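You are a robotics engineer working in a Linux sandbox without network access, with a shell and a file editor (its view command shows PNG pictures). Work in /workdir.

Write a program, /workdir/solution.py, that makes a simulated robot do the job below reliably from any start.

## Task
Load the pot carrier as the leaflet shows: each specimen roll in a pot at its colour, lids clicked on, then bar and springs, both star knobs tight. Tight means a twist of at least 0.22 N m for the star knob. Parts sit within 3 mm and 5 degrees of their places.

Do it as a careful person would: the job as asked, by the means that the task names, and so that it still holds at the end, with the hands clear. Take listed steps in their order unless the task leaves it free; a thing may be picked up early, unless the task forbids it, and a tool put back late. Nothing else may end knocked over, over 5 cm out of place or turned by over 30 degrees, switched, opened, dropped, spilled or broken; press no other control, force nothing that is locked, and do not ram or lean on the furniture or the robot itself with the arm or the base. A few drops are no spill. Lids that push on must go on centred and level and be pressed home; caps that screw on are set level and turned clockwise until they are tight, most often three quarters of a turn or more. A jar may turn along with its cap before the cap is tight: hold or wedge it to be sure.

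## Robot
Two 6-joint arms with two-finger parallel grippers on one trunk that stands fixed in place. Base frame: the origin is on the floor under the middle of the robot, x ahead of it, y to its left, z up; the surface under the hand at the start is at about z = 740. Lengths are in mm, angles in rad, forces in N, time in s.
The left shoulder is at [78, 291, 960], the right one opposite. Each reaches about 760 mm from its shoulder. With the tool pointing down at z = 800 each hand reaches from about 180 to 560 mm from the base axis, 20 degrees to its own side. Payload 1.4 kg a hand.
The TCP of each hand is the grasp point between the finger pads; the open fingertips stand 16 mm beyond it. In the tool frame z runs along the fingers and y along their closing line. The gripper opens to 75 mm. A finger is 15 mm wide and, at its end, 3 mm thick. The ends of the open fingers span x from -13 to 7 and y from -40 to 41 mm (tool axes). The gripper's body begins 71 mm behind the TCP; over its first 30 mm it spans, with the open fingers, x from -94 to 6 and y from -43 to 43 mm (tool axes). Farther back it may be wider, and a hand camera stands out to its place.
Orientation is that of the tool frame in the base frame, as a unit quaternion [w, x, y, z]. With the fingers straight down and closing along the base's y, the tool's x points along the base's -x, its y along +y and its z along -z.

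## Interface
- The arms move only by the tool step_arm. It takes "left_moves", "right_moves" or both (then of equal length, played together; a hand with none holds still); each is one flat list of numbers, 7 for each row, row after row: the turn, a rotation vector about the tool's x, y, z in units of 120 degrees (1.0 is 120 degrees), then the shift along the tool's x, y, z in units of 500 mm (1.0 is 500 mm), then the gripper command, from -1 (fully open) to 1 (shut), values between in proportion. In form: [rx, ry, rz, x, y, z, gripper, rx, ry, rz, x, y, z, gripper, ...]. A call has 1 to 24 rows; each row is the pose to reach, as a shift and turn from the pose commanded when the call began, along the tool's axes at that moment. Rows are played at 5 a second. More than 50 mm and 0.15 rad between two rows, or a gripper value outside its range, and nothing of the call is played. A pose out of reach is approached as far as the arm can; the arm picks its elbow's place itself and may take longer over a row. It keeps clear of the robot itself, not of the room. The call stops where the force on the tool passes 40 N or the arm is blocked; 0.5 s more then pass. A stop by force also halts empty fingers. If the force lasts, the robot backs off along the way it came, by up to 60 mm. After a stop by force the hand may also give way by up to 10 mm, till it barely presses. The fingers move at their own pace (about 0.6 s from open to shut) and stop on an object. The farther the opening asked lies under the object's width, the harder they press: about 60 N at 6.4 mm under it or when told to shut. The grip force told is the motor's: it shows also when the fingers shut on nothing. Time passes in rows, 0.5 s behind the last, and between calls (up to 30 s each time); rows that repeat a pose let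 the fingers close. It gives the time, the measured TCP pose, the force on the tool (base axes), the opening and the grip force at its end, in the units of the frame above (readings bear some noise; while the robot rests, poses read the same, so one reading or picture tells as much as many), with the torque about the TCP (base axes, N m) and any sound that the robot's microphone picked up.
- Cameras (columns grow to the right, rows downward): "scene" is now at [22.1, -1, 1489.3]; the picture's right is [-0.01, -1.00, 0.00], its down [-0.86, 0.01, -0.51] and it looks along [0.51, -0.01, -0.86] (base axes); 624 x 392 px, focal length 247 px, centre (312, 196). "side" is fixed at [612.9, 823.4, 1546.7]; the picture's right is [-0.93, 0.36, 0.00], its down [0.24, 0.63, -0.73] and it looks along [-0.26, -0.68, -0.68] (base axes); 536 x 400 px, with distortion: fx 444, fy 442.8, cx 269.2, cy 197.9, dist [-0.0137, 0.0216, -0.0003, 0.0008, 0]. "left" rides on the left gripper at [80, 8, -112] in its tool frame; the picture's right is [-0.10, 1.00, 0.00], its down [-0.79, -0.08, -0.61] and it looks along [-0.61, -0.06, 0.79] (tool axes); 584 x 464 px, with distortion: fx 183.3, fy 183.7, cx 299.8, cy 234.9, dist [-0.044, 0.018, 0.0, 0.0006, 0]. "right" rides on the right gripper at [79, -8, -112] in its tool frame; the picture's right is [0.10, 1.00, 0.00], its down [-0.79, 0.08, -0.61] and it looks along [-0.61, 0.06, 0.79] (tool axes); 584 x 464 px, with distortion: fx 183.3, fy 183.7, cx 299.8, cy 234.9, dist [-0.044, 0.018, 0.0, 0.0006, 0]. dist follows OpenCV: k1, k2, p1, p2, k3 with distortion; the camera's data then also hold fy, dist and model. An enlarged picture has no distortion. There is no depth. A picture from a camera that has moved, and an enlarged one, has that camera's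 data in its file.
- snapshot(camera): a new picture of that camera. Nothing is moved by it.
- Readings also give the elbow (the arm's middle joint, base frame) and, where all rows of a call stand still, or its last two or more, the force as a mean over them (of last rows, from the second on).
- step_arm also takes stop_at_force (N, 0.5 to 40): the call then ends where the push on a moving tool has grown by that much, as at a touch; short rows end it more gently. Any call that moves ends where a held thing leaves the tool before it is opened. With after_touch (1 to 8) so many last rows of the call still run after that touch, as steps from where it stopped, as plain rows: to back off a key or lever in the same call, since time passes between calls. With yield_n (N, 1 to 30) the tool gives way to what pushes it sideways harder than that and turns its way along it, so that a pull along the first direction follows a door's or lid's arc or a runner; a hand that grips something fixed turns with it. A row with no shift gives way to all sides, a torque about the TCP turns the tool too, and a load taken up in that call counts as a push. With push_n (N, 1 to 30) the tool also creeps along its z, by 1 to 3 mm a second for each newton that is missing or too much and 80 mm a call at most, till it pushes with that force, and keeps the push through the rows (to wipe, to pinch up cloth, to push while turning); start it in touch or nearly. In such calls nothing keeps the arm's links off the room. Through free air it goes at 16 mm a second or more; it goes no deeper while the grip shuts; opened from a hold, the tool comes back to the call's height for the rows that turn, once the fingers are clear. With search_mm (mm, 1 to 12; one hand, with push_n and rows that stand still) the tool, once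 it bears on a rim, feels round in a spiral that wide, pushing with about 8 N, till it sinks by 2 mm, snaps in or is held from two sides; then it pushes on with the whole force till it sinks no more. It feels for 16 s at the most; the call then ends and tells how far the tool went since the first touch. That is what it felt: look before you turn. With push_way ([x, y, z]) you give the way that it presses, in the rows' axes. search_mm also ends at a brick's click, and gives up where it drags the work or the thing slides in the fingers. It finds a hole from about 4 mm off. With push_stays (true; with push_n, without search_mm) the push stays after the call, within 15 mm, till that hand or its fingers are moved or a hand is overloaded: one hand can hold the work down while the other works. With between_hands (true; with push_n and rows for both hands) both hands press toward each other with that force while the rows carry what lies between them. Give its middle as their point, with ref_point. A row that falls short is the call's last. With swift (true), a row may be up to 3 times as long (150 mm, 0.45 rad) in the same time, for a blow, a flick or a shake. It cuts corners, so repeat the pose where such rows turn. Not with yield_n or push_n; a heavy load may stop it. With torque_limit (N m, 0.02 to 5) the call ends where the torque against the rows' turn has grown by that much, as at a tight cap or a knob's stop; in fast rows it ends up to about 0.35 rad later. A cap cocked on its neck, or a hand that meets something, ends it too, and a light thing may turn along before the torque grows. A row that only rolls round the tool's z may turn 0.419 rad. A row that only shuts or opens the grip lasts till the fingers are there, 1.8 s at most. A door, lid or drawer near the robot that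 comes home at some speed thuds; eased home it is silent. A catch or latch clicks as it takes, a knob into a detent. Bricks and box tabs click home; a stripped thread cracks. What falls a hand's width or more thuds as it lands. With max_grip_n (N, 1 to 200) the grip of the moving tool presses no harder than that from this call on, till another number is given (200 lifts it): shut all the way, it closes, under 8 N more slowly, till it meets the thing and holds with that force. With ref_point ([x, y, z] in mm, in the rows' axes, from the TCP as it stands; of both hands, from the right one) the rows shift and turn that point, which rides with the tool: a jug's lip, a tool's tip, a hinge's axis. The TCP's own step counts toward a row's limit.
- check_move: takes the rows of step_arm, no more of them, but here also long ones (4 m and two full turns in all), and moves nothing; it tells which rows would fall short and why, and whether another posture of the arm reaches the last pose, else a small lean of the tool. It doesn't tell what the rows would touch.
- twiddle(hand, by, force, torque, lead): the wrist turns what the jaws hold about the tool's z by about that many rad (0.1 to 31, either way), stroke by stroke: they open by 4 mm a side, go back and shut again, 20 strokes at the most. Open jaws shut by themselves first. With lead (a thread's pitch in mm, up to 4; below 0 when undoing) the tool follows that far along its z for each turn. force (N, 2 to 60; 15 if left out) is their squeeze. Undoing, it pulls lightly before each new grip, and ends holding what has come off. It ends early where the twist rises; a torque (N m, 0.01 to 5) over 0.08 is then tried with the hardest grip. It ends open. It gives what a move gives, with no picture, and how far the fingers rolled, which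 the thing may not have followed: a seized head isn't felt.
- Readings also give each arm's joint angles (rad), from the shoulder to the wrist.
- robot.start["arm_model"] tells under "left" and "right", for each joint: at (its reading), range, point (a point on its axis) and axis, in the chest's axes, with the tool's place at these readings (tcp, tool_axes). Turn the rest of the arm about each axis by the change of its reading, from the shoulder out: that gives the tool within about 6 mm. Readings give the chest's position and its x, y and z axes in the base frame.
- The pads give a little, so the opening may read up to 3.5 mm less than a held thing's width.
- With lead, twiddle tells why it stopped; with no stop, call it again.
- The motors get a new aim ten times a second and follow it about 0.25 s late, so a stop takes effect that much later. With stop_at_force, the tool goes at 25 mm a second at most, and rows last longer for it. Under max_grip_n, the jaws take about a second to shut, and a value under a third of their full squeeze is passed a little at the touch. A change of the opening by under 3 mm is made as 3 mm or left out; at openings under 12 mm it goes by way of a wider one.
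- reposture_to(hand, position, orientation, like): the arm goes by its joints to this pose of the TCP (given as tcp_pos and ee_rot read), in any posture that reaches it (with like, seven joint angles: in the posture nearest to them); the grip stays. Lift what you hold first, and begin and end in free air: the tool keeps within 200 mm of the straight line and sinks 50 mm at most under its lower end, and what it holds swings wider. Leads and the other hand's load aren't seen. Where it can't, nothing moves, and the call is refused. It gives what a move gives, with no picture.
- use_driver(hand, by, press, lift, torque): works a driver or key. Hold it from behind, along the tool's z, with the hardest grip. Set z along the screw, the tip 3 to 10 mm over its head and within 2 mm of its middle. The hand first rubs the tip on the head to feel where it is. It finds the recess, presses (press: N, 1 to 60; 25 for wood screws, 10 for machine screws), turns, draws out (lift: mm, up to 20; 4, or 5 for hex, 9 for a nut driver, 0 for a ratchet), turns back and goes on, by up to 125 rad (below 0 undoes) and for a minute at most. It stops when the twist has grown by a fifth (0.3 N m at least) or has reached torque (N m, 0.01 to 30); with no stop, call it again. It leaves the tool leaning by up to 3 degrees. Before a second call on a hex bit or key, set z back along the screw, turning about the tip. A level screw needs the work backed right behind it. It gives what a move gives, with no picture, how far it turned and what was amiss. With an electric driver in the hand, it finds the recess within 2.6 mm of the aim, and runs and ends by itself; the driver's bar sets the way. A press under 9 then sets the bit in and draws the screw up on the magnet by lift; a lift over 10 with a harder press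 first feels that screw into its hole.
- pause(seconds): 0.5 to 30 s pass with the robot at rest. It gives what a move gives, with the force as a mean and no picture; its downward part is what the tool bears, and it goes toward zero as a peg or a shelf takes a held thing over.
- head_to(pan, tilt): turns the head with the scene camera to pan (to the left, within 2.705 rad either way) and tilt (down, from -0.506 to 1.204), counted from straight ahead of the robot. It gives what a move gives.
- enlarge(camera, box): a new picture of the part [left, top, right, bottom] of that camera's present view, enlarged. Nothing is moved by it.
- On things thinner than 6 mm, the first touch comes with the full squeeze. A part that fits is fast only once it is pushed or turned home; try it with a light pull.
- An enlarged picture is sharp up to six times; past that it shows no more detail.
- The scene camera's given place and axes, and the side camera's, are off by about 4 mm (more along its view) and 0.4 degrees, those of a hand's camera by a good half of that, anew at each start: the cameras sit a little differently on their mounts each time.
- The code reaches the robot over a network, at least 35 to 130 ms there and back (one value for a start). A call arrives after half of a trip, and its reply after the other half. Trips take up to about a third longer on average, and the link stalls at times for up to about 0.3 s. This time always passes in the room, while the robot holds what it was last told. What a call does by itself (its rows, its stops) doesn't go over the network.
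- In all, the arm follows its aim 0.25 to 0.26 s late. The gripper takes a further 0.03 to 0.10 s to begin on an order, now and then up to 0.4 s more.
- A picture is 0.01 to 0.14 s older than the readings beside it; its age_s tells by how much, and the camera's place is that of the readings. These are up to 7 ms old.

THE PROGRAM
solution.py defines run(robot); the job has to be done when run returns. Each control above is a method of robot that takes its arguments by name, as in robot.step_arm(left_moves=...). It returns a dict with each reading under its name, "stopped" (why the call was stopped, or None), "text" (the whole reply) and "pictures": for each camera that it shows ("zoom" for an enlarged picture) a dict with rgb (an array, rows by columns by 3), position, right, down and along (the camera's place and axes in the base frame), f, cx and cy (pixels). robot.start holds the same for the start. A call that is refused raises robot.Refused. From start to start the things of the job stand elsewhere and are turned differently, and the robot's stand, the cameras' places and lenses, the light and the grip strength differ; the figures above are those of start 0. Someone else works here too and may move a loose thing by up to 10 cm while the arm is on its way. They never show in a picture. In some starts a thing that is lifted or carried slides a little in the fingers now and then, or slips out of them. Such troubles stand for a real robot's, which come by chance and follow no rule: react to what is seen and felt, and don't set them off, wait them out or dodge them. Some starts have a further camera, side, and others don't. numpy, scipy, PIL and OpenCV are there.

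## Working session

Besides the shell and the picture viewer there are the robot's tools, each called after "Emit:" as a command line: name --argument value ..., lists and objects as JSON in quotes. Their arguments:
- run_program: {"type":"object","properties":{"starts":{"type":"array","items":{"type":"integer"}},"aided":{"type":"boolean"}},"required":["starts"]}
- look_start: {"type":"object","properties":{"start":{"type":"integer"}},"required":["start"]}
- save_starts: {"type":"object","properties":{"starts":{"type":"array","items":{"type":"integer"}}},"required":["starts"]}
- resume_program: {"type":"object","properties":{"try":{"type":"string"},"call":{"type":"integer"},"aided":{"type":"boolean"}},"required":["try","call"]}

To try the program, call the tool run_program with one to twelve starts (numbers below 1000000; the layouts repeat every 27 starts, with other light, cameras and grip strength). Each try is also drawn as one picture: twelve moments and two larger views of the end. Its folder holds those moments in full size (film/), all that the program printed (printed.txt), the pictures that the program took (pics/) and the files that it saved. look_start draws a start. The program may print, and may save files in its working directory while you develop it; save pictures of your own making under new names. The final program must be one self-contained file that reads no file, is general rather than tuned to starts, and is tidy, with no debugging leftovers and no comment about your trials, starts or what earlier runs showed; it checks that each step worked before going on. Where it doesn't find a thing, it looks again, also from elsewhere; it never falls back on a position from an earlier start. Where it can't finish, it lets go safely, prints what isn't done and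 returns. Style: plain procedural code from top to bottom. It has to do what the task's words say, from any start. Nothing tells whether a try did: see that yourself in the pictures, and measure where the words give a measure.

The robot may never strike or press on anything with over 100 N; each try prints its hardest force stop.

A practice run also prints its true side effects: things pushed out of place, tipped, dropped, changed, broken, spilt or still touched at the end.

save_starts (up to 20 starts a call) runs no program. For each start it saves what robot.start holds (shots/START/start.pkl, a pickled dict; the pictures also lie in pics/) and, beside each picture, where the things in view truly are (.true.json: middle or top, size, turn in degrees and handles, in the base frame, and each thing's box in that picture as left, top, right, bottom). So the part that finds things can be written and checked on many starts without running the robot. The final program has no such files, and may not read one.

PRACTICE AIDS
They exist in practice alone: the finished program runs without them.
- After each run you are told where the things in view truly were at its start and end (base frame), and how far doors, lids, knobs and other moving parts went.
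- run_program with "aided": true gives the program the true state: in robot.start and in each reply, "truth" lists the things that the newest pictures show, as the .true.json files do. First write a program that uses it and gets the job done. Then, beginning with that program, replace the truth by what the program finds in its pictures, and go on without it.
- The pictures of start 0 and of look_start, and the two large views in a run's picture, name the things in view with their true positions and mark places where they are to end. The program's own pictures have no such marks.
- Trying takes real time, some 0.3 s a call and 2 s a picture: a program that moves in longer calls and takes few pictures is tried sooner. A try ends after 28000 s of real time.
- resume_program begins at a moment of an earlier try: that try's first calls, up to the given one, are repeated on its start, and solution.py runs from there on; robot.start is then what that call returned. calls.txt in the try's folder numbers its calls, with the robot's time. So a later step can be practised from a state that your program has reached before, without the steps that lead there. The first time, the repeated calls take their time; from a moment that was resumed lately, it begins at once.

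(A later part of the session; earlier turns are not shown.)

```bash
cd /workdir && cat src/a_geometry.py src/b_models.py src/c_estimate.py
```

```text
import itertools

import cv2
import numpy as np
from scipy.spatial.transform import Rotation

cv2.setNumThreads(1)

# ----------------------------------------------------------------------------
# Frames and arm kinematics (mm, rad)
# ----------------------------------------------------------------------------

SIDE = {"left": 1, "right": -1}
TABLE = 740.0
UP = np.array([0.0, 0.0, 1.0])
POINT_DOWN = np.diag([-1.0, 1.0, -1.0])
LINKS = np.array([[20, 0, 0], [0, 0, 264], [245, 0, 60], [0, 0, -74.07], [0, 0, 0], [-44, 0, -166.23]])
JOINT_AXES = (2, 1, 1, 1, 0, 2)
JOINT_LOW = np.array([-2.5, -1.536, -1.536, -3.107, -1.536, -2.059])
JOINT_HIGH = np.array([2.5, 2.059, 1.483, -0.035, 1.536, 2.059])


def turn(axis, angle):
    c, s = np.cos(angle), np.sin(angle)
    if axis == 0:
        return np.array([[1, 0, 0], [0, c, -s], [0, s, c]])
    if axis == 1:
        return np.array([[c, 0, s], [0, 1, 0], [-s, 0, c]])
    return np.array([[c, -s, 0], [s, c, 0], [0, 0, 1]])


def pose(rotation=np.eye(3), position=(0, 0, 0)):
    result = np.eye(4)
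    result[:3, :3], result[:3, 3] = rotation, position
    return result


def shift(x=0.0, y=0.0, z=0.0):
    return pose(position=(x, y, z))


def inverse(frame):
    return pose(frame[:3, :3].T, -frame[:3, :3].T @ frame[:3, 3])


def apply(frame, points):
    return np.asarray(points, float) @ frame[:3, :3].T + frame[:3, 3]


def unit(vector):
    return vector / (np.linalg.norm(vector, axis=-1, keepdims=True) + 1e-12)


def rotation_of(vector):
    return cv2.Rodrigues(np.array(vector, float))[0]


def vector_of(rotation):
    return Rotation.from_matrix(rotation).as_rotvec()


def small_pose(values):
    return pose(rotation_of(values[3:]), values[:3])


def wrap(angle):
    return (angle + np.pi) % (2 * np.pi) - np.pi


def shoulder(hand):
    return np.array([60.0, 300.0 * SIDE[hand], 960.0])


def bearing(hand, point):
    """Direction in which the arm has to swing to point at a place."""
    return np.arctan2(point[1] - shoulder(hand)[1], point[0] - shoulder(hand)[0])


def chain(hand, q):
    """Tool pose, and a point on and the direction of each joint's axis."""
    point, rotation, points, axes = shoulder(hand), np.eye(3), [], []
    for angle, axis, link in zip(q, JOINT_AXES, LINKS):
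        points.append(point)
        axes.append(rotation[:, axis])
        rotation = rotation @ turn(axis, angle)
        point = point + rotation @ link
    return pose(rotation @ POINT_DOWN, point), np.array(points), np.array(axes)


def forward(hand, q):
    return chain(hand, q)[0]


def solve_joints(hand, tool):
    """Joint angles for a tool pose, or None where the arm is too short."""
    rotation = tool[:3, :3] @ POINT_DOWN
    wrist = tool[:3, 3] - rotation @ LINKS[5] - shoulder(hand)
    yaw = np.arctan2(wrist[1], wrist[0])
    local = turn(2, -yaw) @ rotation
    pitch = np.arctan2(local[0, 2], local[2, 2])
    reach = turn(2, -yaw) @ wrist - turn(1, pitch) @ LINKS[3] - LINKS[0]
    upper, lower = LINKS[1, 2], np.hypot(LINKS[2, 0], LINKS[2, 2])
    cosine = (reach @ reach - upper**2 - lower**2) / (2 * upper * lower)
    if abs(cosine) > 1:
        return None
    bend = np.arccos(cosine)
    lift = np.arctan2(reach[0], reach[2]) - np.arctan2(lower * np.sin(bend), upper + lower * np.cos(bend))
    elbow = bend - np.arctan2(LINKS[2, 0], LINKS[2, 2])
    swing = -np.arcsin(np.clip(local[1, 2], -1, 1))
    return np.array([yaw, lift, elbow, pitch - lift - elbow, swing, np.arctan2(local[1, 0], local[1, 1])])


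def joint_room(q):
    """Angle left before the nearest joint stop; negative beyond it."""
    return -1.0 if q is None else float(np.min(np.minimum(q - JOINT_LOW, JOINT_HIGH - q)))


def hand_pose(position, yaw, lean=0.0, cant=0.0):
    """Tool pointing down, leaning about its closing line towards yaw, canted about the line it faces along."""
    return pose(turn(2, yaw) @ turn(0, cant) @ turn(1, -lean) @ POINT_DOWN, position)


def gravity_torques(tool, points, axes, load):
    """Torque (N m) that the links' weight and a load (kg) put on each joint."""
    centres = np.array([(points[1] + points[2]) / 2, (points[2] + points[3]) / 2, points[3], points[4],
                        apply(tool, [-34, 0, -96]), tool[:3, 3]])
    masses = np.array([1.2, 1.0, 0.35, 0.35, 0.75, load])
    carried = masses * (np.array([1, 2, 3, 4, 5, 5]) >= np.arange(6)[:, None])
    lever = carried @ centres - carried.sum(1)[:, None] * points
    return 9.81e-3 * (axes[:, 1] * lever[:, 0] - axes[:, 0] * lever[:, 1])


# ----------------------------------------------------------------------------
# Shapes of the parts and of the gripper
# ----------------------------------------------------------------------------

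COLOURS = ("red", "yellow", "green", "blue")
PLATE_TOP, RING_TOP, POST_SHOULDER, POST_TOP = 12.0, 30.0, 98.0, 144.0
LID_SEAT, BAR_SEAT = 71.0, 99.0  # over the pot's foot, and over the bench
RING_X = (-108.0, -36.0, 36.0, 108.0)
POST_X = (-165.0, 165.0)
LABEL_Y = -42.0
SIZE = {  # radius, height
    "pot": (23.0, 80.0), "roll": (15.4, 63.0), "lid": (27.0, 16.0),
    "spring": (8.6, 20.0), "knob": (17.5, 25.0), "bar": (14.0, 14.0),
}
HAND_CAMERA = {}


def circle(radius, z, x=0.0, y=0.0, count=48):
    angles = np.arange(count) * 2 * np.pi / count
    return np.c_[x + radius * np.cos(angles), y + radius * np.sin(angles), np.full(count, float(z))]


def lathe(profile, x=0.0, y=0.0):
    return np.vstack([circle(radius, z, x, y) for radius, z in profile])


def block(xs, ys, zs):
    return np.array(list(itertools.product(xs, ys, zs)), float)


def shape(points, channel, sign=1, error=0.15):
    """A convex outline; sign tells if the channel is higher inside (1), or may be higher on either side (0)."""
    return {"points": points, "channel": channel, "sign": sign, "error": error}


def shapes_of(kind, colours):
    """The outlines by which a part is seen, in its own frame; the first is the one that it is searched by."""
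    if kind == "carrier":
        labels = [block((x - 20, x + 20), (LABEL_Y - 7, LABEL_Y + 7), [PLATE_TOP + 0.1]) for x in RING_X]
        post = [(4, POST_SHOULDER), (4, POST_TOP - 1.3), (2.7, POST_TOP)]
        return ([shape(label, colour) for label, colour in zip(labels, colours)]
                + [shape(circle(4.35, 14, x, y), "dark", 1, 0.3) for x in (-172, 172) for y in (-41, 28)]
                + [shape(circle(radius, 29.7, x), "dark", 0, 0.3) for x in RING_X for radius in (25.2, 28.8)]
                + [shape(lathe(post, x), "dark", 0, 0.2) for x in POST_X])
    if kind == "fingertips":
        tip = np.array([[5.4, 37.45, 16], [6.1, 40.2, 15.9], [-7.1, 37.65, 16.8], [-31.3, 38.5, -10], [1.3, 47.3, 0]])
        return [shape(tip * [1, side, 1], "dark") for side in (-1, 1)]
    if kind == "bar":
        return ([shape(block((-182, 182), (-14, 14), (0, 14)), "red")]
                + [shape(circle(5, 14, x), "dark") for x in POST_X])
    if kind == "pot":
        return [shape(circle(20.2, 79.3), "dark"), shape(lathe([(22.3, 0), (22.9, 0.7), (22.9, 79.3), (22.3, 80)]), "dark", 0, 0.3)]
    if kind == "lid":
        return [shape(lathe([(27, 0.7), (27, 14.6), (25.8, 16)]), "teal")]
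    if kind == "roll":
        return [shape(lathe([(15.6, 0), (15.6, 63)]), "pale " + colours[0], 1, 0.6)]
    if kind == "spring":
        return [shape(lathe([(8.6, 1.6), (8.6, 18.4)]), "yellow", 1, 0.3)]
    return [shape(lathe([(16.9, 14.5), (16.9, 24)]), "dark", 1, 0.8)]


def solids_of(kind):
    """Upright cylinders (x, y, radius, bottom, top) and boxes (low corner, high corner) that fill a part."""
    if kind == "carrier":
        return ([(x, 0, 29, PLATE_TOP, RING_TOP) for x in RING_X]
                + [(x, 0, 7, PLATE_TOP, POST_SHOULDER) for x in POST_X]
                + [(x, 0, 4, POST_SHOULDER, POST_TOP) for x in POST_X] + [((-185, -55, 0), (185, 38, PLATE_TOP))])
    if kind == "fingertips":
        return []
    if kind == "bar":
        return [((-182, -14, 0), (182, 14, 14))]
    if kind == "knob":
        return [(0, 0, 10, 0, 14), (0, 0, 18, 14, 25)]
    return [(0, 0, SIZE[kind][0], 0, SIZE[kind][1])]


# Sections of a finger: tool z, least and greatest tool x, thickness.
FINGER = np.array([[16, -7, 6, 3], [0, -22, 6, 9], [-10, -31, 7, 14], [-30, -47, 7, 21],
                   [-42, -62, 7, 23], [-50, -94, 7, 24], [-66, -94, 7, 24]], float)


def gripper_pieces(opening):
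    """Convex pieces of the fingers and the gripper's body, in the tool frame."""
    pieces = [block((-94, 6), (-44, 44), (-86, -60)), lathe([(30, -80), (30, -200)], -44)]
    for side in (-1, 1):
        sections = [block((low, high), (side * opening / 2, side * (opening / 2 + thick)), [z])
                    for z, low, high, thick in FINGER]
        pieces += [np.vstack(pair) for pair in zip(sections, sections[1:])]
    return pieces


# ----------------------------------------------------------------------------
# What is known: one Kalman filter over the arms' errors, the cameras' mounts
# and the pose of every part
# ----------------------------------------------------------------------------

FLEX = np.radians([0, 0.04, 0.05, 0.33, 0.8, 0])  # rad per N m of gravity torque
PLAY = np.radians([0.11, 0.06, 0.06, 0.07, 0.13, 0.09])
ON_TABLE = np.array([1, 1, 0, 0, 0, 0.0])

belief = {}  # mean, covariance and the named slots in them
arms = {}  # per hand: motor angles, opening, load and the pose last commanded
things = {}  # per part: kind, the frame it hangs on, its nominal pose there, its shapes


def start_belief():
    belief.update(mean=np.zeros(0), cov=np.zeros((0, 0)), slots={})
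    things.clear()
    set_slot("scene", [3, 3, 6, 0.007, 0.007, 0.007])
    for hand in SIDE:
        set_slot((hand, "offset"), np.radians([1, 1, 1, 2, 2, 2.5]))
        set_slot((hand, "flex"), np.radians([0, 0.02, 0.04, 0.12, 0.3, 0]))
        set_slot((hand, "play"), PLAY)
        set_slot((hand, "mount"), [2, 2, 3.5, 0.004, 0.004, 0.004])


def set_slot(name, sigmas):
    """Start six values afresh at zero, with these spreads and tied to nothing."""
    if name not in belief["slots"]:
        size = len(belief["mean"])
        belief["slots"][name] = slice(size, size + 6)
        belief["mean"] = np.pad(belief["mean"], (0, 6))
        belief["cov"] = np.pad(belief["cov"], (0, 6))
    slot = belief["slots"][name]
    belief["mean"][slot] = belief["cov"][slot] = belief["cov"][:, slot] = 0
    belief["cov"][slot, slot] = np.diag(np.square(sigmas))


def loosen(name, sigmas):
    slot = belief["slots"][name]
    belief["cov"][slot, slot] += np.diag(np.square(sigmas))


def value(name):
    return belief["mean"][belief["slots"][name]]


def joint_errors(hand, q):
    """True minus read joint angles, and the gravity torques behind the flex."""
    torques = gravity_torques(*chain(hand, q), arms[hand]["load"])
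    return value((hand, "offset")) + (FLEX + value((hand, "flex"))) * torques, torques


def attach(parent, parent_rate, nominal, name):
    """A frame that hangs on another by the six values of a slot, and its twist per unit of the belief."""
    frame = parent @ nominal @ small_pose(value(name))
    axes, rate = frame[:3, :3], parent_rate.copy()
    slot = belief["slots"][name]
    rate[:3, slot] += np.hstack([(parent @ nominal)[:3, :3], np.cross(frame[:3, 3], axes.T).T])
    rate[3:, slot.start + 3:slot.stop] += axes
    return frame, rate


def frame_of(name):
    """Believed pose of the base (None), a tool or a part, and its twist per unit of the belief."""
    rate = np.zeros((6, len(belief["mean"])))
    if name is None:
        return np.eye(4), rate
    if name in things:
        return attach(*frame_of(things[name]["parent"]), things[name]["nominal"], name)
    errors, torques = joint_errors(name, arms[name]["q"])
    tool, points, axes = chain(name, arms[name]["q"] + errors + value((name, "play")))
    screws = np.hstack([np.cross(points, axes), axes]).T
    rate[:, belief["slots"][name, "offset"]] = rate[:, belief["slots"][name, "play"]] = screws
    rate[:, belief["slots"][name, "flex"]] = screws * torques
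    return tool, rate


def where(name):
    if name in things:
        return where(things[name]["parent"]) @ things[name]["nominal"] @ small_pose(value(name))
    return np.eye(4) if name is None else frame_of(name)[0]


def camera_frame(view):
    if view["camera"] in SIDE:
        return attach(*frame_of(view["camera"]), HAND_CAMERA[view["camera"]], (view["camera"], "mount"))
    return attach(*frame_of(None), view["pose"], "scene")


def put(name, parent, nominal, sigmas):
    """Believe a part to be at this pose in its parent's frame."""
    things[name].update(parent=parent, nominal=nominal)
    set_slot(name, sigmas)


def add_thing(name, kind, nominal, sigmas, colours=()):
    things[name] = {"kind": kind, "colours": colours, "shapes": shapes_of(kind, colours), "solids": solids_of(kind)}
    put(name, None, nominal, sigmas)


def note_joints(hand, q):
    """Take in new motor angles; what was learnt about the joints' play fades as they turn."""
    travel, slot = np.abs(q - arms[hand]["q"]), belief["slots"][hand, "play"]
    kept = np.exp(-travel / 0.15)
    belief["mean"][slot] *= kept
    belief["cov"][slot] *= kept[:, None]
    belief["cov"][:, slot] *= kept
    loosen((hand, "play"), np.sqrt((1 - kept**2) * PLAY**2 + np.minimum(travel / 2, 0.4 * PLAY) ** 2 * kept**2))
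    arms[hand]["q"] = q


def correct(prior, information, pull):
    """Set the belief to the prior corrected by a measurement, linearised at the present mean."""
    mean, cov = prior
    posterior = np.linalg.solve(np.eye(len(mean)) + cov @ information, cov)
    belief["cov"] = (posterior + posterior.T) / 2
    belief["mean"] = mean + belief["cov"] @ (pull + information @ (belief["mean"] - mean))


# ----------------------------------------------------------------------------
# Pictures: outlines of the known shapes are fitted to colour edges
# ----------------------------------------------------------------------------

SIZE_ERROR = 0.3  # mm by which a whole outline may look too large or too small


def make_view(camera, picture):
    """A picture with its lens, scaled so that the grey bench reads 1 in each colour."""
    rgb = picture["rgb"].astype(np.float32)
    sample = rgb[::4, ::4].reshape(-1, 3) + 1
    sample = sample[sample.mean(1) > 0.55 * np.percentile(sample.mean(1), 80)]
    grey = np.ones(3)
    for spread in (0.3, 0.15, 0.08):
        scaled = sample / grey
        plain = np.ptp(scaled, axis=1) < spread * scaled.mean(1)
        grey = np.median(sample[plain], 0) if plain.sum() > 50 else grey
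    axes = np.array([picture["right"], picture["down"], picture["along"]]).T
    return {"camera": camera, "rgb": rgb / (grey if grey.max() > 1 else 128).astype(np.float32), "channels": {},
            "pose": pose(Rotation.from_matrix(axes).as_matrix(), picture["position"]),
            "focal": np.array([picture["f"], picture.get("fy", picture["f"])]),
            "centre": np.array([picture["cx"], picture["cy"]]) - 0.5,
            "dist": np.array(picture.get("dist", np.zeros(5)), float), "size": np.array(rgb.shape[1::-1])}


def channel(view, name):
    """How strongly each pixel shows a colour, darkness or any pattern; about 0 on the bench."""
    if name not in view["channels"]:
        red, green, blue = cv2.split(cv2.GaussianBlur(view["rgb"], (0, 0), 0.6))
        light, window = (red + green + blue) / 3, np.ones((5, 5))
        chroma = {"red": lambda: red - np.maximum(green, blue),
                  "yellow": lambda: np.minimum(red, green) - blue,
                  "green": lambda: 1.5 * (green - np.maximum(red, blue)),
                  "blue": lambda: 1.3 * (blue - np.maximum(red, green)),
                  "teal": lambda: 1.3 * (np.minimum(green, blue) - red)}
        if name in chroma:
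            image = np.clip(chroma[name]() / (0.4 + 0.6 * light), 0, 0.9)
        elif name == "dark":
            image = 1 - light
        elif name == "busy":
            image = np.maximum(1 - (cv2.erode(light, window) + 0.1) / (cv2.dilate(light, window) + 0.1),
                               np.ptp([red, green, blue], axis=0) / (light + 0.2))
        else:
            image = np.clip(3 * channel(view, name.removeprefix("pale ")) - 0.1, 0, 0.4)
        view["channels"][name] = image
    return view["channels"][name]


def to_pixels(view, local):
    """Pixels of points given in the camera's frame."""
    flat = local[..., :2] / np.maximum(local[..., 2:], 1.0)
    k1, k2, p1, p2, k3 = view["dist"]
    x, y = flat[..., 0], flat[..., 1]
    r2 = np.minimum(x * x + y * y, 5.0)
    radial = 1 + r2 * (k1 + r2 * (k2 + r2 * k3))
    bent = np.stack([x * radial + 2 * p1 * x * y + p2 * (r2 + 2 * x * x),
                     y * radial + p1 * (r2 + 2 * y * y) + 2 * p2 * x * y], -1)
    return bent * view["focal"] + view["centre"]


def on_level(view, camera, pixels, z):
    """Where the rays through these pixels meet a level plane; NaN for rays that miss it."""
    lens = np.array([[view["focal"][0], 0, view["centre"][0]], [0, view["focal"][1], view["centre"][1]], [0, 0, 1]])
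    flat = cv2.undistortPoints(np.array(pixels, float).reshape(-1, 1, 2), lens, view["dist"]).reshape(-1, 2)
    rays = np.c_[flat, np.ones(len(flat))] @ camera[:3, :3].T
    length = (z - camera[2, 3]) / np.minimum(rays[:, 2], -1e-6)
    return camera[:3, 3] + rays * np.where((rays[:, 2] < -0.1) & (length > 0), length, np.nan)[:, None]


def sample_at(image, pixels):
    grid = np.asarray(pixels, np.float32).reshape(-1, pixels.shape[-2], 2)
    return cv2.remap(image, grid, None, cv2.INTER_LINEAR, borderMode=cv2.BORDER_REPLICATE).reshape(pixels.shape[:-1])


def in_picture(view, pixels, margin=3):
    return np.all((pixels > margin) & (pixels < view["size"] - 1 - margin), -1)


def outline(view, camera, points):
    """Samples along the outline of convex points: their places, pixels, outward normals and pixel gradients."""
    local = apply(inverse(camera), points)
    if local[:, 2].min() < 15:
        return None
    order = cv2.convexHull((1000 * local[:, :2] / local[:, 2:]).astype(np.float32), returnPoints=False).ravel()
    corners = local[np.r_[order, order[0]]]
    run = np.r_[0, np.cumsum(np.linalg.norm(np.diff(corners[:, :2] / corners[:, 2:], axis=0), axis=1))] * view["focal"][0]
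    if run[-1] < 14 or len(order) < 3:
        return None
    count = int(np.clip(run[-1] / 4, 16, 110))
    marks = (np.arange(count) + 0.5) * run[-1] / count
    index = np.searchsorted(run, marks) - 1
    share = ((marks - run[index]) / (run[index + 1] - run[index]))[:, None]
    near, far = (1 - share) / corners[index, 2:], share / corners[index + 1, 2:]
    local = (near * corners[index] + far * corners[index + 1]) / (near + far)
    pixels = to_pixels(view, local)
    slopes = (to_pixels(view, local[:, None] + 0.01 * np.eye(3)) - pixels[:, None]) / 0.01
    along = unit(np.einsum("ni,nij->nj", corners[index + 1] - corners[index], slopes))
    normals = np.c_[along[:, 1], -along[:, 0]]
    return {"places": apply(camera, local), "pixels": pixels, "normals": normals, "depth": local[:, 2],
            "slopes": camera[:3, :3] @ slopes}


def ray_hits(solid, origin, targets, swell):
    """Whether the stretches from origin to each target pass through a solid (all in the solid's frame)."""
    rays = targets - origin
    rays = np.where(np.abs(rays) < 1e-9, 1e-9, rays)
    if len(solid) == 2:
        low, high = (np.array(solid[0]) - swell - origin) / rays, (np.array(solid[1]) + swell - origin) / rays
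        enter, leave = np.minimum(low, high).max(1), np.maximum(low, high).min(1)
    else:
        x, y, radius, bottom, top = solid
        offset, square = origin[:2] - (x, y), np.sum(rays[:, :2] ** 2, 1)
        middle = -(rays[:, :2] @ offset) / square
        half = middle**2 - (offset @ offset - (radius + swell) ** 2) / square
        half = np.sqrt(np.maximum(half, 0)) - (half < 0)
        low, high = (bottom - origin[2]) / rays[:, 2], (top + swell - origin[2]) / rays[:, 2]
        enter, leave = np.maximum(middle - half, np.minimum(low, high)), np.minimum(middle + half, np.maximum(low, high))
    return (enter < leave) & (leave > 0) & ((1 - enter) * np.linalg.norm(rays, axis=1) > 3 * swell + 2)


def paint(mask, view, local):
    """Fill the outline of convex points, given in the camera's frame."""
    local = local[local[:, 2] > 5]
    if len(local) > 2:
        cv2.fillConvexPoly(mask, cv2.convexHull(np.clip(to_pixels(view, local), -3000, 3000).astype(np.int32)), 1)


def robot_mask(view):
    """Pixels in which the robot's own hands or arms may hide the bench."""
    if "mask" in view:
        return view["mask"]
    camera, mask = camera_frame(view)[0], np.zeros(view["size"][::-1], np.uint8)
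    for hand in SIDE:
        tool = inverse(camera) @ where(hand)
        for piece in gripper_pieces(arms[hand]["opening"]):
            paint(mask, view, apply(tool, piece))
        if hand != view["camera"]:
            points = chain(hand, arms[hand]["q"])[1]
            joints = apply(inverse(camera), [points[0] - 120 * UP, *points[1:5], apply(where(hand), HAND_CAMERA[hand][:3, 3])])
            for start, end, radius in zip(joints, joints[1:], (55, 58, 52, 70, 26)):
                if min(start[2], end[2]) > 60:
                    paint(mask, view, np.vstack([circle(radius, 0, count=12) + joint for joint in (start, end)]))
    reach = int(2 + view["focal"][0] * 0.012)
    view["mask"] = cv2.dilate(mask, cv2.getStructuringElement(cv2.MORPH_ELLIPSE, (2 * reach + 1,) * 2))
    return view["mask"]


def visible_outlines(view, names):
    """The outlines of these parts as they should appear, without the samples that something hides."""
    camera, camera_rate = camera_frame(view)
    found = []
    for name in names:
        frame, rate = frame_of(name)
        for form in things[name]["shapes"]:
            line = outline(view, camera, apply(frame, form["points"]))
            if line is not None and in_picture(view, line["pixels"]).sum() > 4:
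                line["pixels"] -= 0.5 * form["sign"] * line["normals"]  # blur makes a dark or coloured patch look smaller
                found.append({**line, "thing": name, "shape": form, "rate": rate - camera_rate, "total": len(line["depth"])})
    if not found:
        return found
    places, pixels, depth = (np.concatenate([line[key] for line in found]) for key in ("places", "pixels", "depth"))
    owners = np.concatenate([[line["thing"]] * line["total"] for line in found])
    seen = in_picture(view, pixels) & (depth > 45) & (sample_at(robot_mask(view), pixels) == 0)
    for name in things:
        frame, check = where(name), np.flatnonzero(seen if name == "carrier" else seen & (owners != name))
        origin, targets = apply(inverse(frame), camera[:3, 3]), apply(inverse(frame), places[check])
        for solid in things[name]["solids"]:
            seen[check[ray_hits(solid, origin, targets, -0.8 if name == "carrier" else 1.0)]] = False
    for line, keep in zip(found, np.split(seen, np.cumsum([line["total"] for line in found])[:-1])):
        for key in ("places", "pixels", "normals", "depth", "slopes"):
            line[key] = line[key][keep]
    return [line for line in found if len(line["depth"]) > 4]


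def twist_rows(places, gradients):
    return np.c_[gradients, np.cross(places, gradients)]


def blur_of(view, line):
    """Half the width (px) over which an edge of this outline is judged."""
    return float(np.clip(line["shape"]["error"] * view["focal"][0] / line["depth"].mean(), 1.0, 4.0))


def contrast(view, line, moves):
    """How well an outline, moved by each of these pixel offsets, parts its colour from the surroundings."""
    image, step = channel(view, line["shape"]["channel"]), (0.7 + blur_of(view, line)) * line["normals"]
    pixels = line["pixels"] + moves[:, None]
    return np.clip(sample_at(image, pixels - step) - sample_at(image, pixels + step), -0.1, 0.35).mean(1) / 0.35


def best_move(view, line, spread):
    """The pixel offset at which an outline fits best, within a covariance, and its score."""
    reach = np.minimum(3.5 * np.sqrt(np.diag(spread)), 110)
    step = max(1.0, reach.max() / 30)
    moves = np.stack(np.meshgrid(*[np.arange(-r, r + step, step) for r in reach]), -1).reshape(-1, 2)
    distance = np.einsum("ni,ij,nj->n", moves, np.linalg.inv(spread), moves)
    moves, distance = moves[distance < 13], distance[distance < 13]
    scores = contrast(view, line, moves)
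    best = np.argmax(scores - 0.012 * distance)
    return moves[best], scores[best]


def align_roughly(view, names):
    """Find whole outlines one by one, each narrowing the search for the next."""
    mean = belief["mean"].copy()
    lines = [line for line in visible_outlines(view, names) if line["shape"]["sign"] > 0 and len(line["depth"]) > 0.45 * line["total"]]
    for line in sorted(lines, key=lambda line: (line["shape"]["channel"] == "dark", line["thing"] != "carrier", line["depth"].mean())):
        rows = twist_rows(np.tile(line["places"].mean(0), (2, 1)), line["slopes"].mean(0).T) @ line["rate"]
        noise = np.eye(2) * (1.0 + 0.01 * np.ptp(line["pixels"], axis=0).max() + blur_of(view, line)) ** 2
        spread = rows @ belief["cov"] @ rows.T + noise
        if np.trace(spread) < 2 * np.trace(noise) or np.trace(spread) > 2 * 70**2:
            continue
        move, score = best_move(view, {**line, "pixels": line["pixels"] + rows @ (belief["mean"] - mean)}, spread)
        if score > 0.4:
            gain = belief["cov"] @ rows.T @ np.linalg.inv(spread)
            belief["mean"] = belief["mean"] + gain @ move
            belief["cov"] = belief["cov"] - gain @ rows @ belief["cov"]


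def find_edges(view, line, reach):
    """Offset along each normal to the best edge within reach (px), and that edge's strength."""
    half = blur_of(view, line)
    steps = np.arange(-int(2 * (reach.max() + half)) - 2, int(2 * (reach.max() + half)) + 3) / 2
    image, along = channel(view, line["shape"]["channel"]), line["normals"][:, ::-1] * [-1, 1]
    pixels = line["pixels"][:, None] + steps[:, None] * line["normals"][:, None]
    profile = np.mean([sample_at(image, pixels + side * along[:, None]) for side in (-1, 0, 1)], 0)
    gap = int(round(2 * half))
    drop = profile[:, :-2 * gap] - profile[:, 2 * gap:]
    drop = cv2.blur(drop, (2 * (gap // 2) - 1, 1))
    drop, steps = (drop * line["shape"]["sign"] if line["shape"]["sign"] else np.abs(drop)), steps[gap:-gap]
    left, middle, right = drop[:, :-2], drop[:, 1:-1], drop[:, 2:]
    peaks = (middle >= left) & (middle > right) & (np.abs(steps[1:-1]) <= reach[:, None])
    worth = np.where(peaks, middle * np.exp(-1.2 * (steps[1:-1] / reach[:, None]) ** 2), -1)
    pick = np.arange(len(drop)), worth.argmax(1)
    fine = (left[pick] - right[pick]) / np.minimum(left[pick] - 2 * middle[pick] + right[pick], -1e-6) / 4
    return steps[1:-1][pick[1]] + np.clip(fine, -0.25, 0.25), np.where(worth[pick] > 0, middle[pick], 0)


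def fit_view(view, names, rounds=4):
    """Correct the belief by one picture; returns per part the share of its outline in view and of that found."""
    prior = belief["mean"].copy(), belief["cov"].copy()
    align_roughly(view, names)
    for number in range(rounds):
        lines = visible_outlines(view, names)
        information, pull = np.zeros_like(belief["cov"]), np.zeros_like(belief["mean"])
        for line in lines:
            rows = twist_rows(line["places"], np.einsum("nij,nj->ni", line["slopes"], line["normals"]))
            noise = np.hypot(0.3, line["shape"]["error"] * view["focal"][0] / line["depth"])
            spread = np.sqrt(np.einsum("ni,ij,nj->n", rows, line["rate"] @ belief["cov"] @ line["rate"].T, rows) + 1e-9)
            slack = np.minimum(np.hypot(spread, noise) + 1.0 * 0.4**number, 12)
            line["offset"], strength = find_edges(view, line, 3 * slack + 0.5)
            faint = 0.12 if line["shape"]["sign"] else 0.05
            line["good"] = (strength > faint) & (np.abs(line["offset"]) < 2.5 * noise + 0.7)
            weights = (strength > faint) / (1 + (line["offset"] / (1.5 * slack)) ** 2) ** 2 / noise**2 * 6 / line["total"]
            line["weights"] = weights = weights * ((strength > faint).mean() > 0.35) * (line["shape"]["sign"] != 0 or number > 0)
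            size_weight = (line["depth"].mean() / view["focal"][0] / SIZE_ERROR) ** 2
            rows_apart = rows - weights @ rows / (weights.sum() + size_weight)
            information += line["rate"].T @ (rows_apart.T * weights @ rows) @ line["rate"]
            pull += line["rate"].T @ (rows_apart.T @ (weights * line["offset"]))
        correct(prior, information, pull)
    view["lines"] = lines
    support = {}
    for name in names:
        own = [line for line in lines if line["thing"] == name and line["shape"]["sign"]]
        own = own if name == "carrier" else [line for line in own if line["shape"] is things[name]["shapes"][0]]
        seen = sum(len(line["good"]) for line in own)
        support[name] = (seen / max(sum(line["total"] for line in own), 1), sum(line["good"].sum() for line in own) / max(seen, 1))
    return support
```

```bash
cd /workdir && cat src/d_search.py src/e_plan.py
```

```text
# ----------------------------------------------------------------------------
# Searching the bench for parts whose place is not known
# ----------------------------------------------------------------------------

CELL = 3.0
BENCH = np.stack(np.meshgrid(np.arange(0, 1050, CELL), np.arange(-810, 930, CELL), indexing="ij"), -1)
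SPOT = {"pot": (20, 79), "lid": (27, 10), "roll": (17, 35), "spring": (9, 10), "knob": (17, 20)}  # radius, height


def from_above(views, name, height):
    """A channel of these pictures, laid out on the bench's grid at a height over it; NaN where none shows it."""
    cells = np.dstack([BENCH, np.full(BENCH.shape[:2], TABLE + height)])
    total, weight = np.zeros(BENCH.shape[:2]), np.zeros(BENCH.shape[:2])
    for view in views:
        local = apply(inverse(camera_frame(view)[0]), cells)
        pixels = to_pixels(view, local)
        seen = in_picture(view, pixels) & (local[..., 2] > 45) & (sample_at(robot_mask(view), pixels) == 0)
        total += seen * view["focal"][0] ** 4 * sample_at(channel(view, name), pixels)
        weight += seen * view["focal"][0] ** 4
    return np.where(weight > 0, total / np.maximum(weight, 1), np.nan).astype(np.float32)


def spots(views, name, radius, height, least=0.04, count=40):
    """Places where a channel shows a patch of about this radius, the clearest first."""
    image = from_above(views, name, height)
    known = np.isfinite(image).astype(np.float32)
    inner, outer = (cv2.GaussianBlur(np.nan_to_num(image), (0, 0), width * radius / CELL)
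                    / np.maximum(cv2.GaussianBlur(known, (0, 0), width * radius / CELL), 0.01) for width in (0.55, 1.3))
    strength = (inner - outer) * known
    peaks = (strength > least) & (strength == cv2.dilate(strength, np.ones((5, 5))))
    return BENCH[peaks][np.argsort(-strength[peaks])[:count]]


def on_bench(place, yaw=0.0):
    return pose(turn(2, yaw), [place[0], place[1], TABLE])


def carrier_guesses(views):
    """Poses and label colours for which three or four coloured patches stand in a row like the labels."""
    patches = [(colour, place) for colour in COLOURS for place in spots(views, colour, 10, PLATE_TOP, 0.03, 20)]
    guesses = []
    for (_, first), (_, second) in itertools.permutations(patches, 2):
        span, along = np.linalg.norm(second - first), unit(second - first)
        steps = round(span / 72)
        if steps not in (2, 3) or abs(span - 72 * steps) > 9 or along[0] * first[1] - along[1] * first[0] < 0:
            continue
        for start in range(4 - steps):
            slots = (first + second) / 2 + np.outer(np.arange(4) - start - steps / 2, 72 * along)
            nearest = [min((np.linalg.norm(place - slot), colour) for colour, place in patches) for slot in slots]
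            colours = [colour if miss < 9 else None for miss, colour in nearest]
            absent = [colour for colour in COLOURS if colour not in colours]
            if len(absent) == colours.count(None) < 2:
                frame = on_bench(slots.mean(0), np.arctan2(along[1], along[0])) @ shift(y=-LABEL_Y)
                guesses.append((len(absent), frame, [colour or absent[0] for colour in colours]))
    return [guess[1:] for guess in sorted(guesses, key=lambda guess: guess[0])[:12]]


def bar_guesses(views):
    """The poses at which a red strip as long as the bar stands out most."""
    image = np.nan_to_num(from_above(views, "red", 10))
    offsets = np.stack(np.meshgrid(*[np.arange(-68, 69) * CELL] * 2, indexing="ij"), -1)
    best = []
    for yaw in np.radians(np.arange(-180, 0, 2)):
        along, across = np.abs(offsets @ turn(2, yaw)[:2, :2]).transpose(2, 0, 1)
        inside, around = (along < 182) & (across < 14), (along < 200) & (across < 30)
        kernel = (inside / inside.sum() - 0.7 * (around & ~inside) / (around & ~inside).sum()).astype(np.float32)
        strength = cv2.filter2D(np.minimum(image, 0.35), -1, kernel, borderType=cv2.BORDER_CONSTANT)
        best.append((strength.max(), on_bench(BENCH.reshape(-1, 2)[strength.argmax()], yaw)))
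    return [(frame, ()) for _, frame in sorted(best, key=lambda entry: -entry[0])[:2]]


def slide_to_fit(views, name):
    """Slide a part over the bench to where its first outline fits best; returns that fit's score and pose."""
    best = 0.0, where(name)
    for view in views:
        for line in visible_outlines(view, [name]):
            if line["shape"] is things[name]["shapes"][0] and len(line["depth"]) > 0.5 * line["total"]:
                slope = line["slopes"].mean(0)[:2].T
                move, score = best_move(view, line, slope @ slope.T * 6.0**2)
                score *= min(1.0, 0.55 + 0.5 * len(line["depth"]) / line["total"]) * (0.9 if view["focal"][0] < 400 else 1)
                if score > best[0]:
                    best = score, shift(*np.linalg.solve(slope, move)) @ where(name)
    return best


def try_guess(views, name, frame):
    """Fit a part to the pictures from a guessed pose; returns the share of its outline that is found."""
    put(name, None, frame, ON_TABLE * 5 + [0, 0, 0, 0, 0, 0.03 * (things[name]["kind"] in ("bar", "carrier"))])
    shares = np.array([fit_view(view, [name])[name] for view in views])
    return shares.prod(1).sum() / max(shares[:, 0].sum(), 0.6)


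def part_guesses(views, name, near, spread):
    """The poses at which a round part's outline fits best, with a liking for those near a place."""
    scored = []
    for place in spots(views, things[name]["shapes"][0]["channel"], *SPOT[things[name]["kind"]]):
        put(name, None, on_bench(place), np.zeros(6))
        if stands_free(name) and np.linalg.norm(place - near[:2]) < 1.7 * spread:
            score, frame = slide_to_fit(views, name)
            scored.append((score - 0.75 * max(np.linalg.norm((frame[:3, 3] - near)[:2]) / spread - 1, 0), frame))
    scored.sort(key=lambda entry: -entry[0])
    if DEBUG: VERBOSE and log('  guesses', name, [(round(float(s), 2), f[:2, 3].round().tolist()) for s, f in scored[:3]])
    return [(frame, things[name]["colours"]) for score, frame in scored[:3] if score > 0.5]


def search(views, name, kind, colours=(), near=None):
    """Look for a part in pictures taken from one place; it joins the known things if it is found."""
    add_thing(name, kind, np.eye(4), np.zeros(6), colours)
    if kind in SPOT:
        guesses = part_guesses(views, name, *((where("carrier")[:3, 3], 450) if near is None else (near, 110)))
    else:
        guesses = carrier_guesses(views) if kind == "carrier" else bar_guesses(views)
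    before = belief["mean"].copy(), belief["cov"].copy()
    for frame, labels in guesses:
        add_thing(name, kind, frame, np.zeros(6), labels)
        share = try_guess(views, name, frame)
        if DEBUG: VERBOSE and log('  share', name, round(share, 2))
        if share > {"roll": 0.55, "carrier": 0.87}.get(kind, 0.7) and stands_free(name):
            return True
        belief["mean"], belief["cov"] = before[0].copy(), before[1].copy()
    del things[name]
    return False


def stands_free(name):
    """Whether a part is within the arms' range and does not stand inside another."""
    place = where(name)[:3, 3]
    if min(np.linalg.norm((place - shoulder(hand))[:2]) for hand in SIDE) > 820:
        return False
    return all(solid_distance(solid, apply(inverse(where(other)), [place + 6 * UP]))[0] > 0.5 * SIZE.get(things[name]["kind"], (0,))[0]
               for other in things if other != name for solid in things[other]["solids"])


def solid_distance(solid, points):
    """Signed distance of points from a solid, all in the solid's frame."""
    if len(solid) == 2:
        beyond = np.maximum(solid[0] - points, points - solid[1])
    else:
        x, y, radius, bottom, top = solid
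        beyond = np.stack([np.hypot(points[..., 0] - x, points[..., 1] - y) - radius,
                           np.maximum(bottom - points[..., 2], points[..., 2] - top)], -1)
    return np.sqrt(np.square(np.maximum(beyond, 0)).sum(-1)) + np.minimum(beyond.max(-1), 0)


def map_clutter(views):
    """Heights that anything other than the job's parts can have, from where the bench does not look plain."""
    busy = np.nan_to_num(from_above(views, "busy", 0)) > 0.33
    eye = camera_frame(views[0])[0][:3, 3]
    own = np.zeros(busy.shape, np.uint8)
    for name in things:
        for solid in things[name]["solids"]:
            corners = apply(where(name), corners_of(solid, 9))
            shadow = eye[:2] + (corners[:, :2] - eye[:2]) * (eye[2] - TABLE) / (eye[2] - corners[:, 2:])
            cv2.fillConvexPoly(own, cv2.convexHull(((shadow - BENCH[0, 0]) / CELL)[:, ::-1].round().astype(np.int32)), 1)
    depth = (BENCH - where("carrier")[:2, 3]) @ where("carrier")[:2, 1]
    front = min(apply(inverse(where("carrier")), where(name)[:3, 3])[1] for name in things)
    busy = (busy & (own == 0) & (depth > front - 15)).astype(np.uint8)
    _, labels, stats, _ = cv2.connectedComponentsWithStats(busy)
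    solid = ((stats[:, cv2.CC_STAT_AREA] > 30)[labels] & (busy > 0)).astype(np.uint8)
    solid = cv2.morphologyEx(solid, cv2.MORPH_CLOSE, cv2.getStructuringElement(cv2.MORPH_ELLIPSE, (25, 25)))
    solid = cv2.morphologyEx(solid, cv2.MORPH_OPEN, np.ones((4, 4)))
    heights, standing = np.zeros(busy.shape, np.uint8), solid > 0
    for height in range(10, 251, 10):
        heights[standing] = height
        shadow = eye[:2] + (BENCH - eye[:2]) * (eye[2] - TABLE) / (eye[2] - TABLE - height)
        standing &= sample_at(solid, ((shadow - BENCH[0, 0]) / CELL)[..., ::-1]) > 0
    return heights


def corners_of(solid, swell):
    """Points that span a solid, swollen sideways and upwards."""
    if len(solid) == 2:
        (x0, y0, bottom), (x1, y1, top) = solid
        return block((x0 - swell, x1 + swell), (y0 - swell, y1 + swell), (bottom, top + swell))
    x, y, radius, bottom, top = solid
    return lathe([(radius + swell, bottom), (radius + swell, top + swell)], x, y)
# ----------------------------------------------------------------------------
# Planning: which hand takes a part how, and by which way it travels
# ----------------------------------------------------------------------------

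MARGINS = (2, 4.5, 8, 14)  # clearances (mm) that are told apart
CROWDING = (np.inf, 3.0, 1.0, 0.3, 12.0)  # price of coming nearer than each; the last is for touching clutter
STRAIGHT = -np.arctan2(LINKS[2, 0], LINKS[2, 2])  # elbow angle of the stretched arm
PAD = 10.0  # parts are held this far beyond the TCP
BACK_OFF = 42.0  # the open hand comes and goes by this much along its fingers
GRIP = {  # height of the pads on the part, opening of the hand, squeeze (N), mass (kg)
    "pot": (62.0, 60.0, 35, 0.17), "roll": (55.0, 46.0, 15, 0.02), "lid": (10.5, 67.0, 30, 0.025),
    "spring": (12.0, 32.0, 15, 0.01), "knob": (18.0, 50.0, 35, 0.02), "bar": (10.0, 40.0, 60, 0.4),
}
ROBOT_BODY = [((-200, -420, 0), (135, 420, 130)), (60, 300, 62, 0, 240), (60, -300, 62, 0, 240)]

room = {}  # heights of the clutter, swollen by each margin


def note_clutter(heights):
    fine = cv2.resize(heights, None, fx=CELL, fy=CELL, interpolation=cv2.INTER_NEAREST)
    room["clutter"] = np.array([np.zeros_like(fine)] + [cv2.dilate(fine, np.ones((2 * int(margin) + 5,) * 2, np.uint8))
                                                        for margin in MARGINS[1:]] + [cv2.dilate(fine, np.ones((5, 5), np.uint8))])


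def relief(*without):
    """Height maps (1 mm cells) of all that stands on the bench, one for each margin."""
    maps = room["clutter"].copy()
    solids = [(shift(z=TABLE), solid) for solid in ROBOT_BODY]
    solids += [(where(name), solid) for name in things if name not in without and things[name]["parent"] not in SIDE
               for solid in things[name]["solids"]]
    for layer, margin in zip(maps, MARGINS):
        drawn = np.zeros_like(layer)
        for corners in sorted((apply(frame, corners_of(solid, margin)) for frame, solid in solids), key=lambda c: c[:, 2].max()):
            hull = cv2.convexHull((8 * (corners[:, :2] - BENCH[0, 0]))[:, ::-1].round().astype(np.int32))
            cv2.fillConvexPoly(drawn, hull, int(np.clip(round(corners[:, 2].max() - TABLE), 0, 255)), shift=3)
        np.maximum(layer, drawn, out=layer)
    return maps


def skin(low, high, spacing):
    """Points on the faces of a box."""
    points = block(*[np.linspace(a, b, int(np.ceil((b - a) / spacing)) + 1) for a, b in zip(low, high)])
    return points[np.any(np.isclose(points, low) | np.isclose(points, high), 1)]


def hand_points(hand, opening):
    """Points on the fingers, and on the body, wrist and camera of a hand, in its tool frame."""
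    finger = []
    for z in (16, 11, 6, 0, -7, -14, -22, -30, -38, -46, -52, -62):
        low, high, thick = (np.interp(-z, -FINGER[:, 0], FINGER[:, column]) for column in (1, 2, 3))
        ring = skin((low, 0, z - 1), (high, thick, z + 1), 7 if z > -25 else 11)
        finger.append(ring[np.isclose(ring[:, 2], z + 1) & (np.isclose(ring[:, 0], low) | np.isclose(ring[:, 0], high)
                                                            | np.isclose(ring[:, 1], 0) | np.isclose(ring[:, 1], thick))] - UP)
    finger = np.vstack(finger) + [0, opening / 2, 0]
    lens = np.array([89, 9 * SIDE[hand], -127])
    wrist = np.vstack([circle(radius, z, -44, count=14) for radius, z in ((33, -100), (33, -120), (50, -140), (55, -166), (45, -195))])
    stalk = np.vstack([skin(place - 9, place + 9, 18) for place in np.linspace([-5, 0, -135], lens, 6)])
    body = np.vstack([skin((-96, -45, -88), (8, 45, -60), 14), skin(lens - 19, lens + 19, 10), stalk, wrist])
    return np.vstack([finger, finger * [1, -1, 1], body])


def held_points(hand):
    """Points on the underside of whatever a hand holds, in its tool frame."""
    points = [np.zeros((0, 3))]
    for name, thing in things.items():
        if thing["parent"] == hand and thing["kind"] in SIZE:
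            radius = SIZE[thing["kind"]][0]
            under = (skin((-182, -14, 0), (182, 14, 0), 7) if thing["kind"] == "bar"
                     else np.vstack([circle(r, 0, count=int(r) + 1) for r in np.arange(radius, 0, -7)]))
            points.append(apply(inverse(where(hand)) @ where(name), under))
    return np.vstack(points)


def crowding(maps, tools, points):
    """For each tool pose, the price of how near these points on the tool come to other things."""
    tools, price = np.asarray(tools, np.float32), np.zeros(len(tools))
    placed = points.astype(np.float32) @ tools[:, :3, :3].transpose(0, 2, 1) + tools[:, None, :3, 3]
    rows, columns = (np.clip(placed[..., axis] - BENCH[0, 0, axis] + 0.5, 0, maps.shape[axis + 1] - 1).astype(np.int32) for axis in (0, 1))
    cells = rows * maps.shape[2] + columns
    for layer, charge in zip(maps, CROWDING):
        hit = np.any(layer.ravel()[cells] > np.minimum(placed[..., 2] - TABLE, 255), 1)
        price[hit] = np.maximum(price[hit], charge)
    return price


def strain(hand, tool):
    """Price of a tool pose for the arm: it rises towards the joint stops and the stretched arm."""
    q = solve_joints(hand, tool)
    spare = -1 if q is None else joint_room(q - value((hand, "offset")))
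    if spare < 0.04 or q[2] < STRAIGHT + 0.16:
        return np.inf
    return 4 * max(0.3 - spare, 0) + 5 * max(STRAIGHT + 0.65 - q[2], 0)


def pinch(point, yaw, lean, cant=0.0):
    """The tool pose that has this point between its pads."""
    return hand_pose(point, yaw, lean, cant) @ shift(z=-PAD)


def grip_prices(hand, maps, tools, opening, rise):
    """Price of coming to each of these poses along the fingers and of leaving it upwards (or the reverse)."""
    ways = np.array([[tool, tool @ shift(z=-BACK_OFF / 3), tool @ shift(z=-BACK_OFF / 1.5), tool @ shift(z=-BACK_OFF),
                      shift(z=rise / 2) @ tool, shift(z=rise) @ tool] for tool in tools])
    price = np.array([strain(hand, way[0]) for way in ways], float)
    for index in np.flatnonzero(np.isfinite(price)):
        price[index] = max(price[index], strain(hand, ways[index, 3]), strain(hand, ways[index, 5]))
    points = hand_points(hand, opening)
    for stage in range(ways.shape[1]):
        alive = np.flatnonzero(np.isfinite(price))
        if len(alive):
            price[alive] += crowding(maps, ways[alive, stage], points) * (0.5 if stage == 0 else 0.15)
    return price


def grips_at(maps, kind, point, rise, hands=tuple(SIDE), leans=range(0, 80, 5)):
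    """For each hand and lean (degrees) that can hold a round part here, the least price and the yaw for it."""
    options = {}
    offsets = np.radians(np.arange(-108, 109, 12))
    for hand in hands:
        yaws = bearing(hand, point) + offsets
        for lean in leans:
            tools = [pinch(point, yaw, np.radians(lean)) for yaw in yaws]
            price = grip_prices(hand, maps, tools, GRIP[kind][1], rise) + 0.25 * offsets**2 + 0.8 * np.radians(lean) ** 2
            if np.isfinite(price.min()):
                options[hand, lean] = price.min(), yaws[price.argmin()]
    return options


def best_carry(taking, leaving):
    """The cheapest (price, hand, lean, yaw for taking) that suits both ends of a carry."""
    both = [(price + leaving[key][0], *key, yaw) for key, (price, yaw) in taking.items() if key in leaving]
    return min(both, default=(np.inf, None, None, None))


def free_places(maps, radius):
    """Places among the parts with room for one more, the roomiest first."""
    taken = (maps[1:].max(0)[::4, ::4] > 0).astype(np.uint8)
    space = 4 * cv2.distanceTransform(1 - taken, cv2.DIST_L2, 5)
    places = apply(where("carrier"), block(range(-390, 391, 30), range(-210, 61, 30), [0]))
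    cells = np.clip((places[:, :2] - BENCH[0, 0]) / 4, 0, np.array(space.shape) - 1).astype(int)
    return [place for place, free in zip(places, space[cells[:, 0], cells[:, 1]]) if free > radius + 22]


def plan_carry(name, goal, rise):
    """How to take a round part towards its goal: hand, lean, yaw, and a place to set it down on the way (or None)."""
    kind, maps = things[name]["kind"], relief(name)
    grip, start = GRIP[kind][0] * UP, where(name)[:3, 3]
    taking, leaving = grips_at(maps, kind, start + grip, 12), grips_at(maps, kind, goal + grip, rise)
    best = (*best_carry(taking, leaving), None)
    if taking and leaving and best[0] > min(taking.values())[0] + min(leaving.values())[0] + 4:
        first, second = min(taking, key=taking.get)[0], min(leaving, key=leaving.get)[0]
        handy = lambda place: sum((np.linalg.norm((place - shoulder(hand))[:2]) - 420) ** 2 for hand in (first, second))
        tried = []
        for place in sorted(free_places(maps, SIZE[kind][0]), key=handy):
            if len(tried) < 5 and all(np.linalg.norm(place - other) > 55 for other in tried):
                tried.append(place)
                between = grips_at(maps, kind, place + grip, 12, {first, second})
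                there = best_carry(taking, between)
                best = min(best, (there[0] + best_carry(between, leaving)[0] + 2, *there[1:], place), key=lambda plan: plan[0])
    return best


def lifted(hand, tool, rise, back=0.0):
    """Joint angles for a tool pose raised, and drawn in towards the shoulder by at least this much, to stay in reach."""
    inward = unit((shoulder(hand) - tool[:3, 3])[:2])
    for distance in np.arange(back, 260, 10):
        moved = shift(*(distance * inward), rise) @ tool
        if np.isfinite(strain(hand, moved)):
            return solve_joints(hand, moved)
    return None


def between(first, second, step):
    """Joint angles on the straight way from first to second, about step mm apart at the hand."""
    count = int(np.ceil(np.linalg.norm((second - first) * [520, 480, 400, 280, 250, 200]) / step)) + 1
    return np.linspace(first, second, count + 1)[1:]


def plan_way(hand, start, goal, opening):
    """The corners, in joint angles, of a low way between two poses that keeps the hand and its load clear."""
    maps, points = relief(), np.vstack([hand_points(hand, opening), held_points(hand)])
    ends = [forward(hand, q) for q in (start, goal)]
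    best = np.inf, None
    for back, level in itertools.product((0, 70, 140), np.arange(min(end[2, 3] for end in ends), 1140, 18)):
        corners = [q if level <= end[2, 3] and not back else lifted(hand, end, max(level - end[2, 3], 0), back)
                   for q, end in zip((start, goal), ends)]
        if any(corner is None for corner in corners):
            continue
        corners = [start, *corners, goal]
        price = level / 2000 + back / 500
        for number in (1, 0, 2):
            if price < best[0]:
                way = np.array([forward(hand, q) for q in between(corners[number], corners[number + 1], 9)])
                from_ends = np.min([np.linalg.norm(way[:, :3, 3] - end[:3, 3], axis=1) for end in ends], 0)
                charge = np.minimum(crowding(maps, way, points), 100) * np.clip(from_ends / 30, 0.02, 1)
                price += charge.max() * (4 if number == 1 else 1)
        best = min(best, (price, corners), key=lambda way: way[0])
    return best



def touch_options(maps, point, hands=tuple(SIDE)):
    """Prices, hands and tool poses for putting the shut fingertips on a point from above."""
    options, corners = [], block((-7, 6), (-3, 3), [16.5])
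    for hand in hands:
        tools = []
        for tilt, roll in itertools.product(np.radians(np.arange(0, 66, 4)), np.radians([0, -45, 45, -80, 80])):
            rotation = turn(2, bearing(hand, point)) @ turn(1, -tilt) @ POINT_DOWN @ turn(2, roll)
            share = np.exp(-2 * (corners - corners.mean(0)) @ rotation[2])
            tools.append(pose(rotation, point - rotation @ (share @ corners / share.sum())))
        prices = grip_prices(hand, maps, [shift(z=3) @ tool for tool in tools], 0, 20)
        options += [(price, hand, tool) for price, tool in zip(prices, tools) if np.isfinite(price)]
    return options


def plan_drag(name):
    """How to draw a lid to where it can be taken: the hand, its pose on the lid, and the shift; None if there is no way."""
    maps, start = relief(name), where(name)[:3, 3]
    hand = min(SIDE, key=lambda hand: np.linalg.norm(start - shoulder(hand)))
    inward = np.r_[unit((shoulder(hand) - start)[:2]), 0]
    touches = touch_options(maps, start + 10 * inward + SIZE["lid"][1] * UP, [hand])
    rim, fingers, best = circle(SIZE["lid"][0], 1), hand_points(hand, 0), (np.inf, None)
    for angle, length in itertools.product(np.radians([0, 25, -25, 50, -50, 75, -75]), (40, 70, 100, 130)):
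        way = np.outer(np.linspace(0.2, 1, 5), length * turn(2, angle) @ inward)
        price = 0.3 * abs(angle) + length / 200 + crowding(maps, [shift(*(start + step)) for step in way], rim).max()
        if touches and price < best[0]:
            moving = [touch + crowding(maps, [shift(*step) @ tool for step in way], fingers).max() + strain(hand, shift(*way[-1]) @ tool)
                      for touch, _, tool in touches]
            taking = grips_at(maps, "lid", start + way[-1] + GRIP["lid"][0] * UP, 12, [hand], range(10, 46, 5))
            price += min(moving) + min(taking.values(), default=(np.inf,))[0]
            best = min(best, (price, (hand, touches[np.argmin(moving)][2], way[-1])), key=lambda plan: plan[0])
    if DEBUG: log('   drag plan', best[0], best[1] and best[1][2])
    return best[1]


def bar_grip(flip, lean):
    """The tool pose for taking the lying bar; its far finger keeps to the middle of the gap before the carrier."""
    frame = where("bar")
    frame = frame if frame[:3, 0] @ where("carrier")[:3, 0] > 0 else frame @ pose(turn(2, np.pi))
    gap = solid_distance(things["carrier"]["solids"][-1], apply(inverse(where("carrier")), frame[:3, 3])) - SIZE["bar"][0]
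    aside = max(GRIP["bar"][1] / 2 - SIZE["bar"][0] - max(gap - 3, 3) / 2, 0)
    return frame @ pinch([0, -aside, GRIP["bar"][0]], flip, lean)


def over_posts(height, cant, flip):
    """A pose of the bar on the posts' line, its top rolled towards the robot."""
    return where("carrier") @ shift(z=height) @ pose(turn(0, cant) @ turn(2, flip))


def plan_bar():
    """The hand, the way round and the lean by which the bar gets over the posts with the least cant."""
    lying, bare, best = relief(), relief("bar"), (np.inf, None)
    for layer, margin in zip(lying, MARGINS):
        layer[layer <= PLATE_TOP + margin + 1] = 0
    cants = np.radians(np.arange(0, 13))
    for hand, flip, lean in itertools.product(SIDE, (0, np.pi), np.radians(np.arange(-28, 45, 4))):
        grip = pinch(GRIP["bar"][0] * UP, 0, lean)
        taking = grip_prices(hand, lying, [bar_grip(flip, lean)], GRIP["bar"][1], 12)[0]
        leaving = grip_prices(hand, bare, [over_posts(BAR_SEAT, cant, flip) @ grip for cant in cants], GRIP["bar"][1], POST_TOP + 4 - BAR_SEAT)
        price = taking + leaving + 30 * cants + 2 * lean**2
        best = min(best, (price.min(), (hand, flip, lean, cants[price.argmin()])), key=lambda plan: plan[0])
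    if DEBUG: log('bar plan', round(best[0], 2), best[1] and (best[1][0], np.degrees(best[1][1:])))
    return best[1]
```

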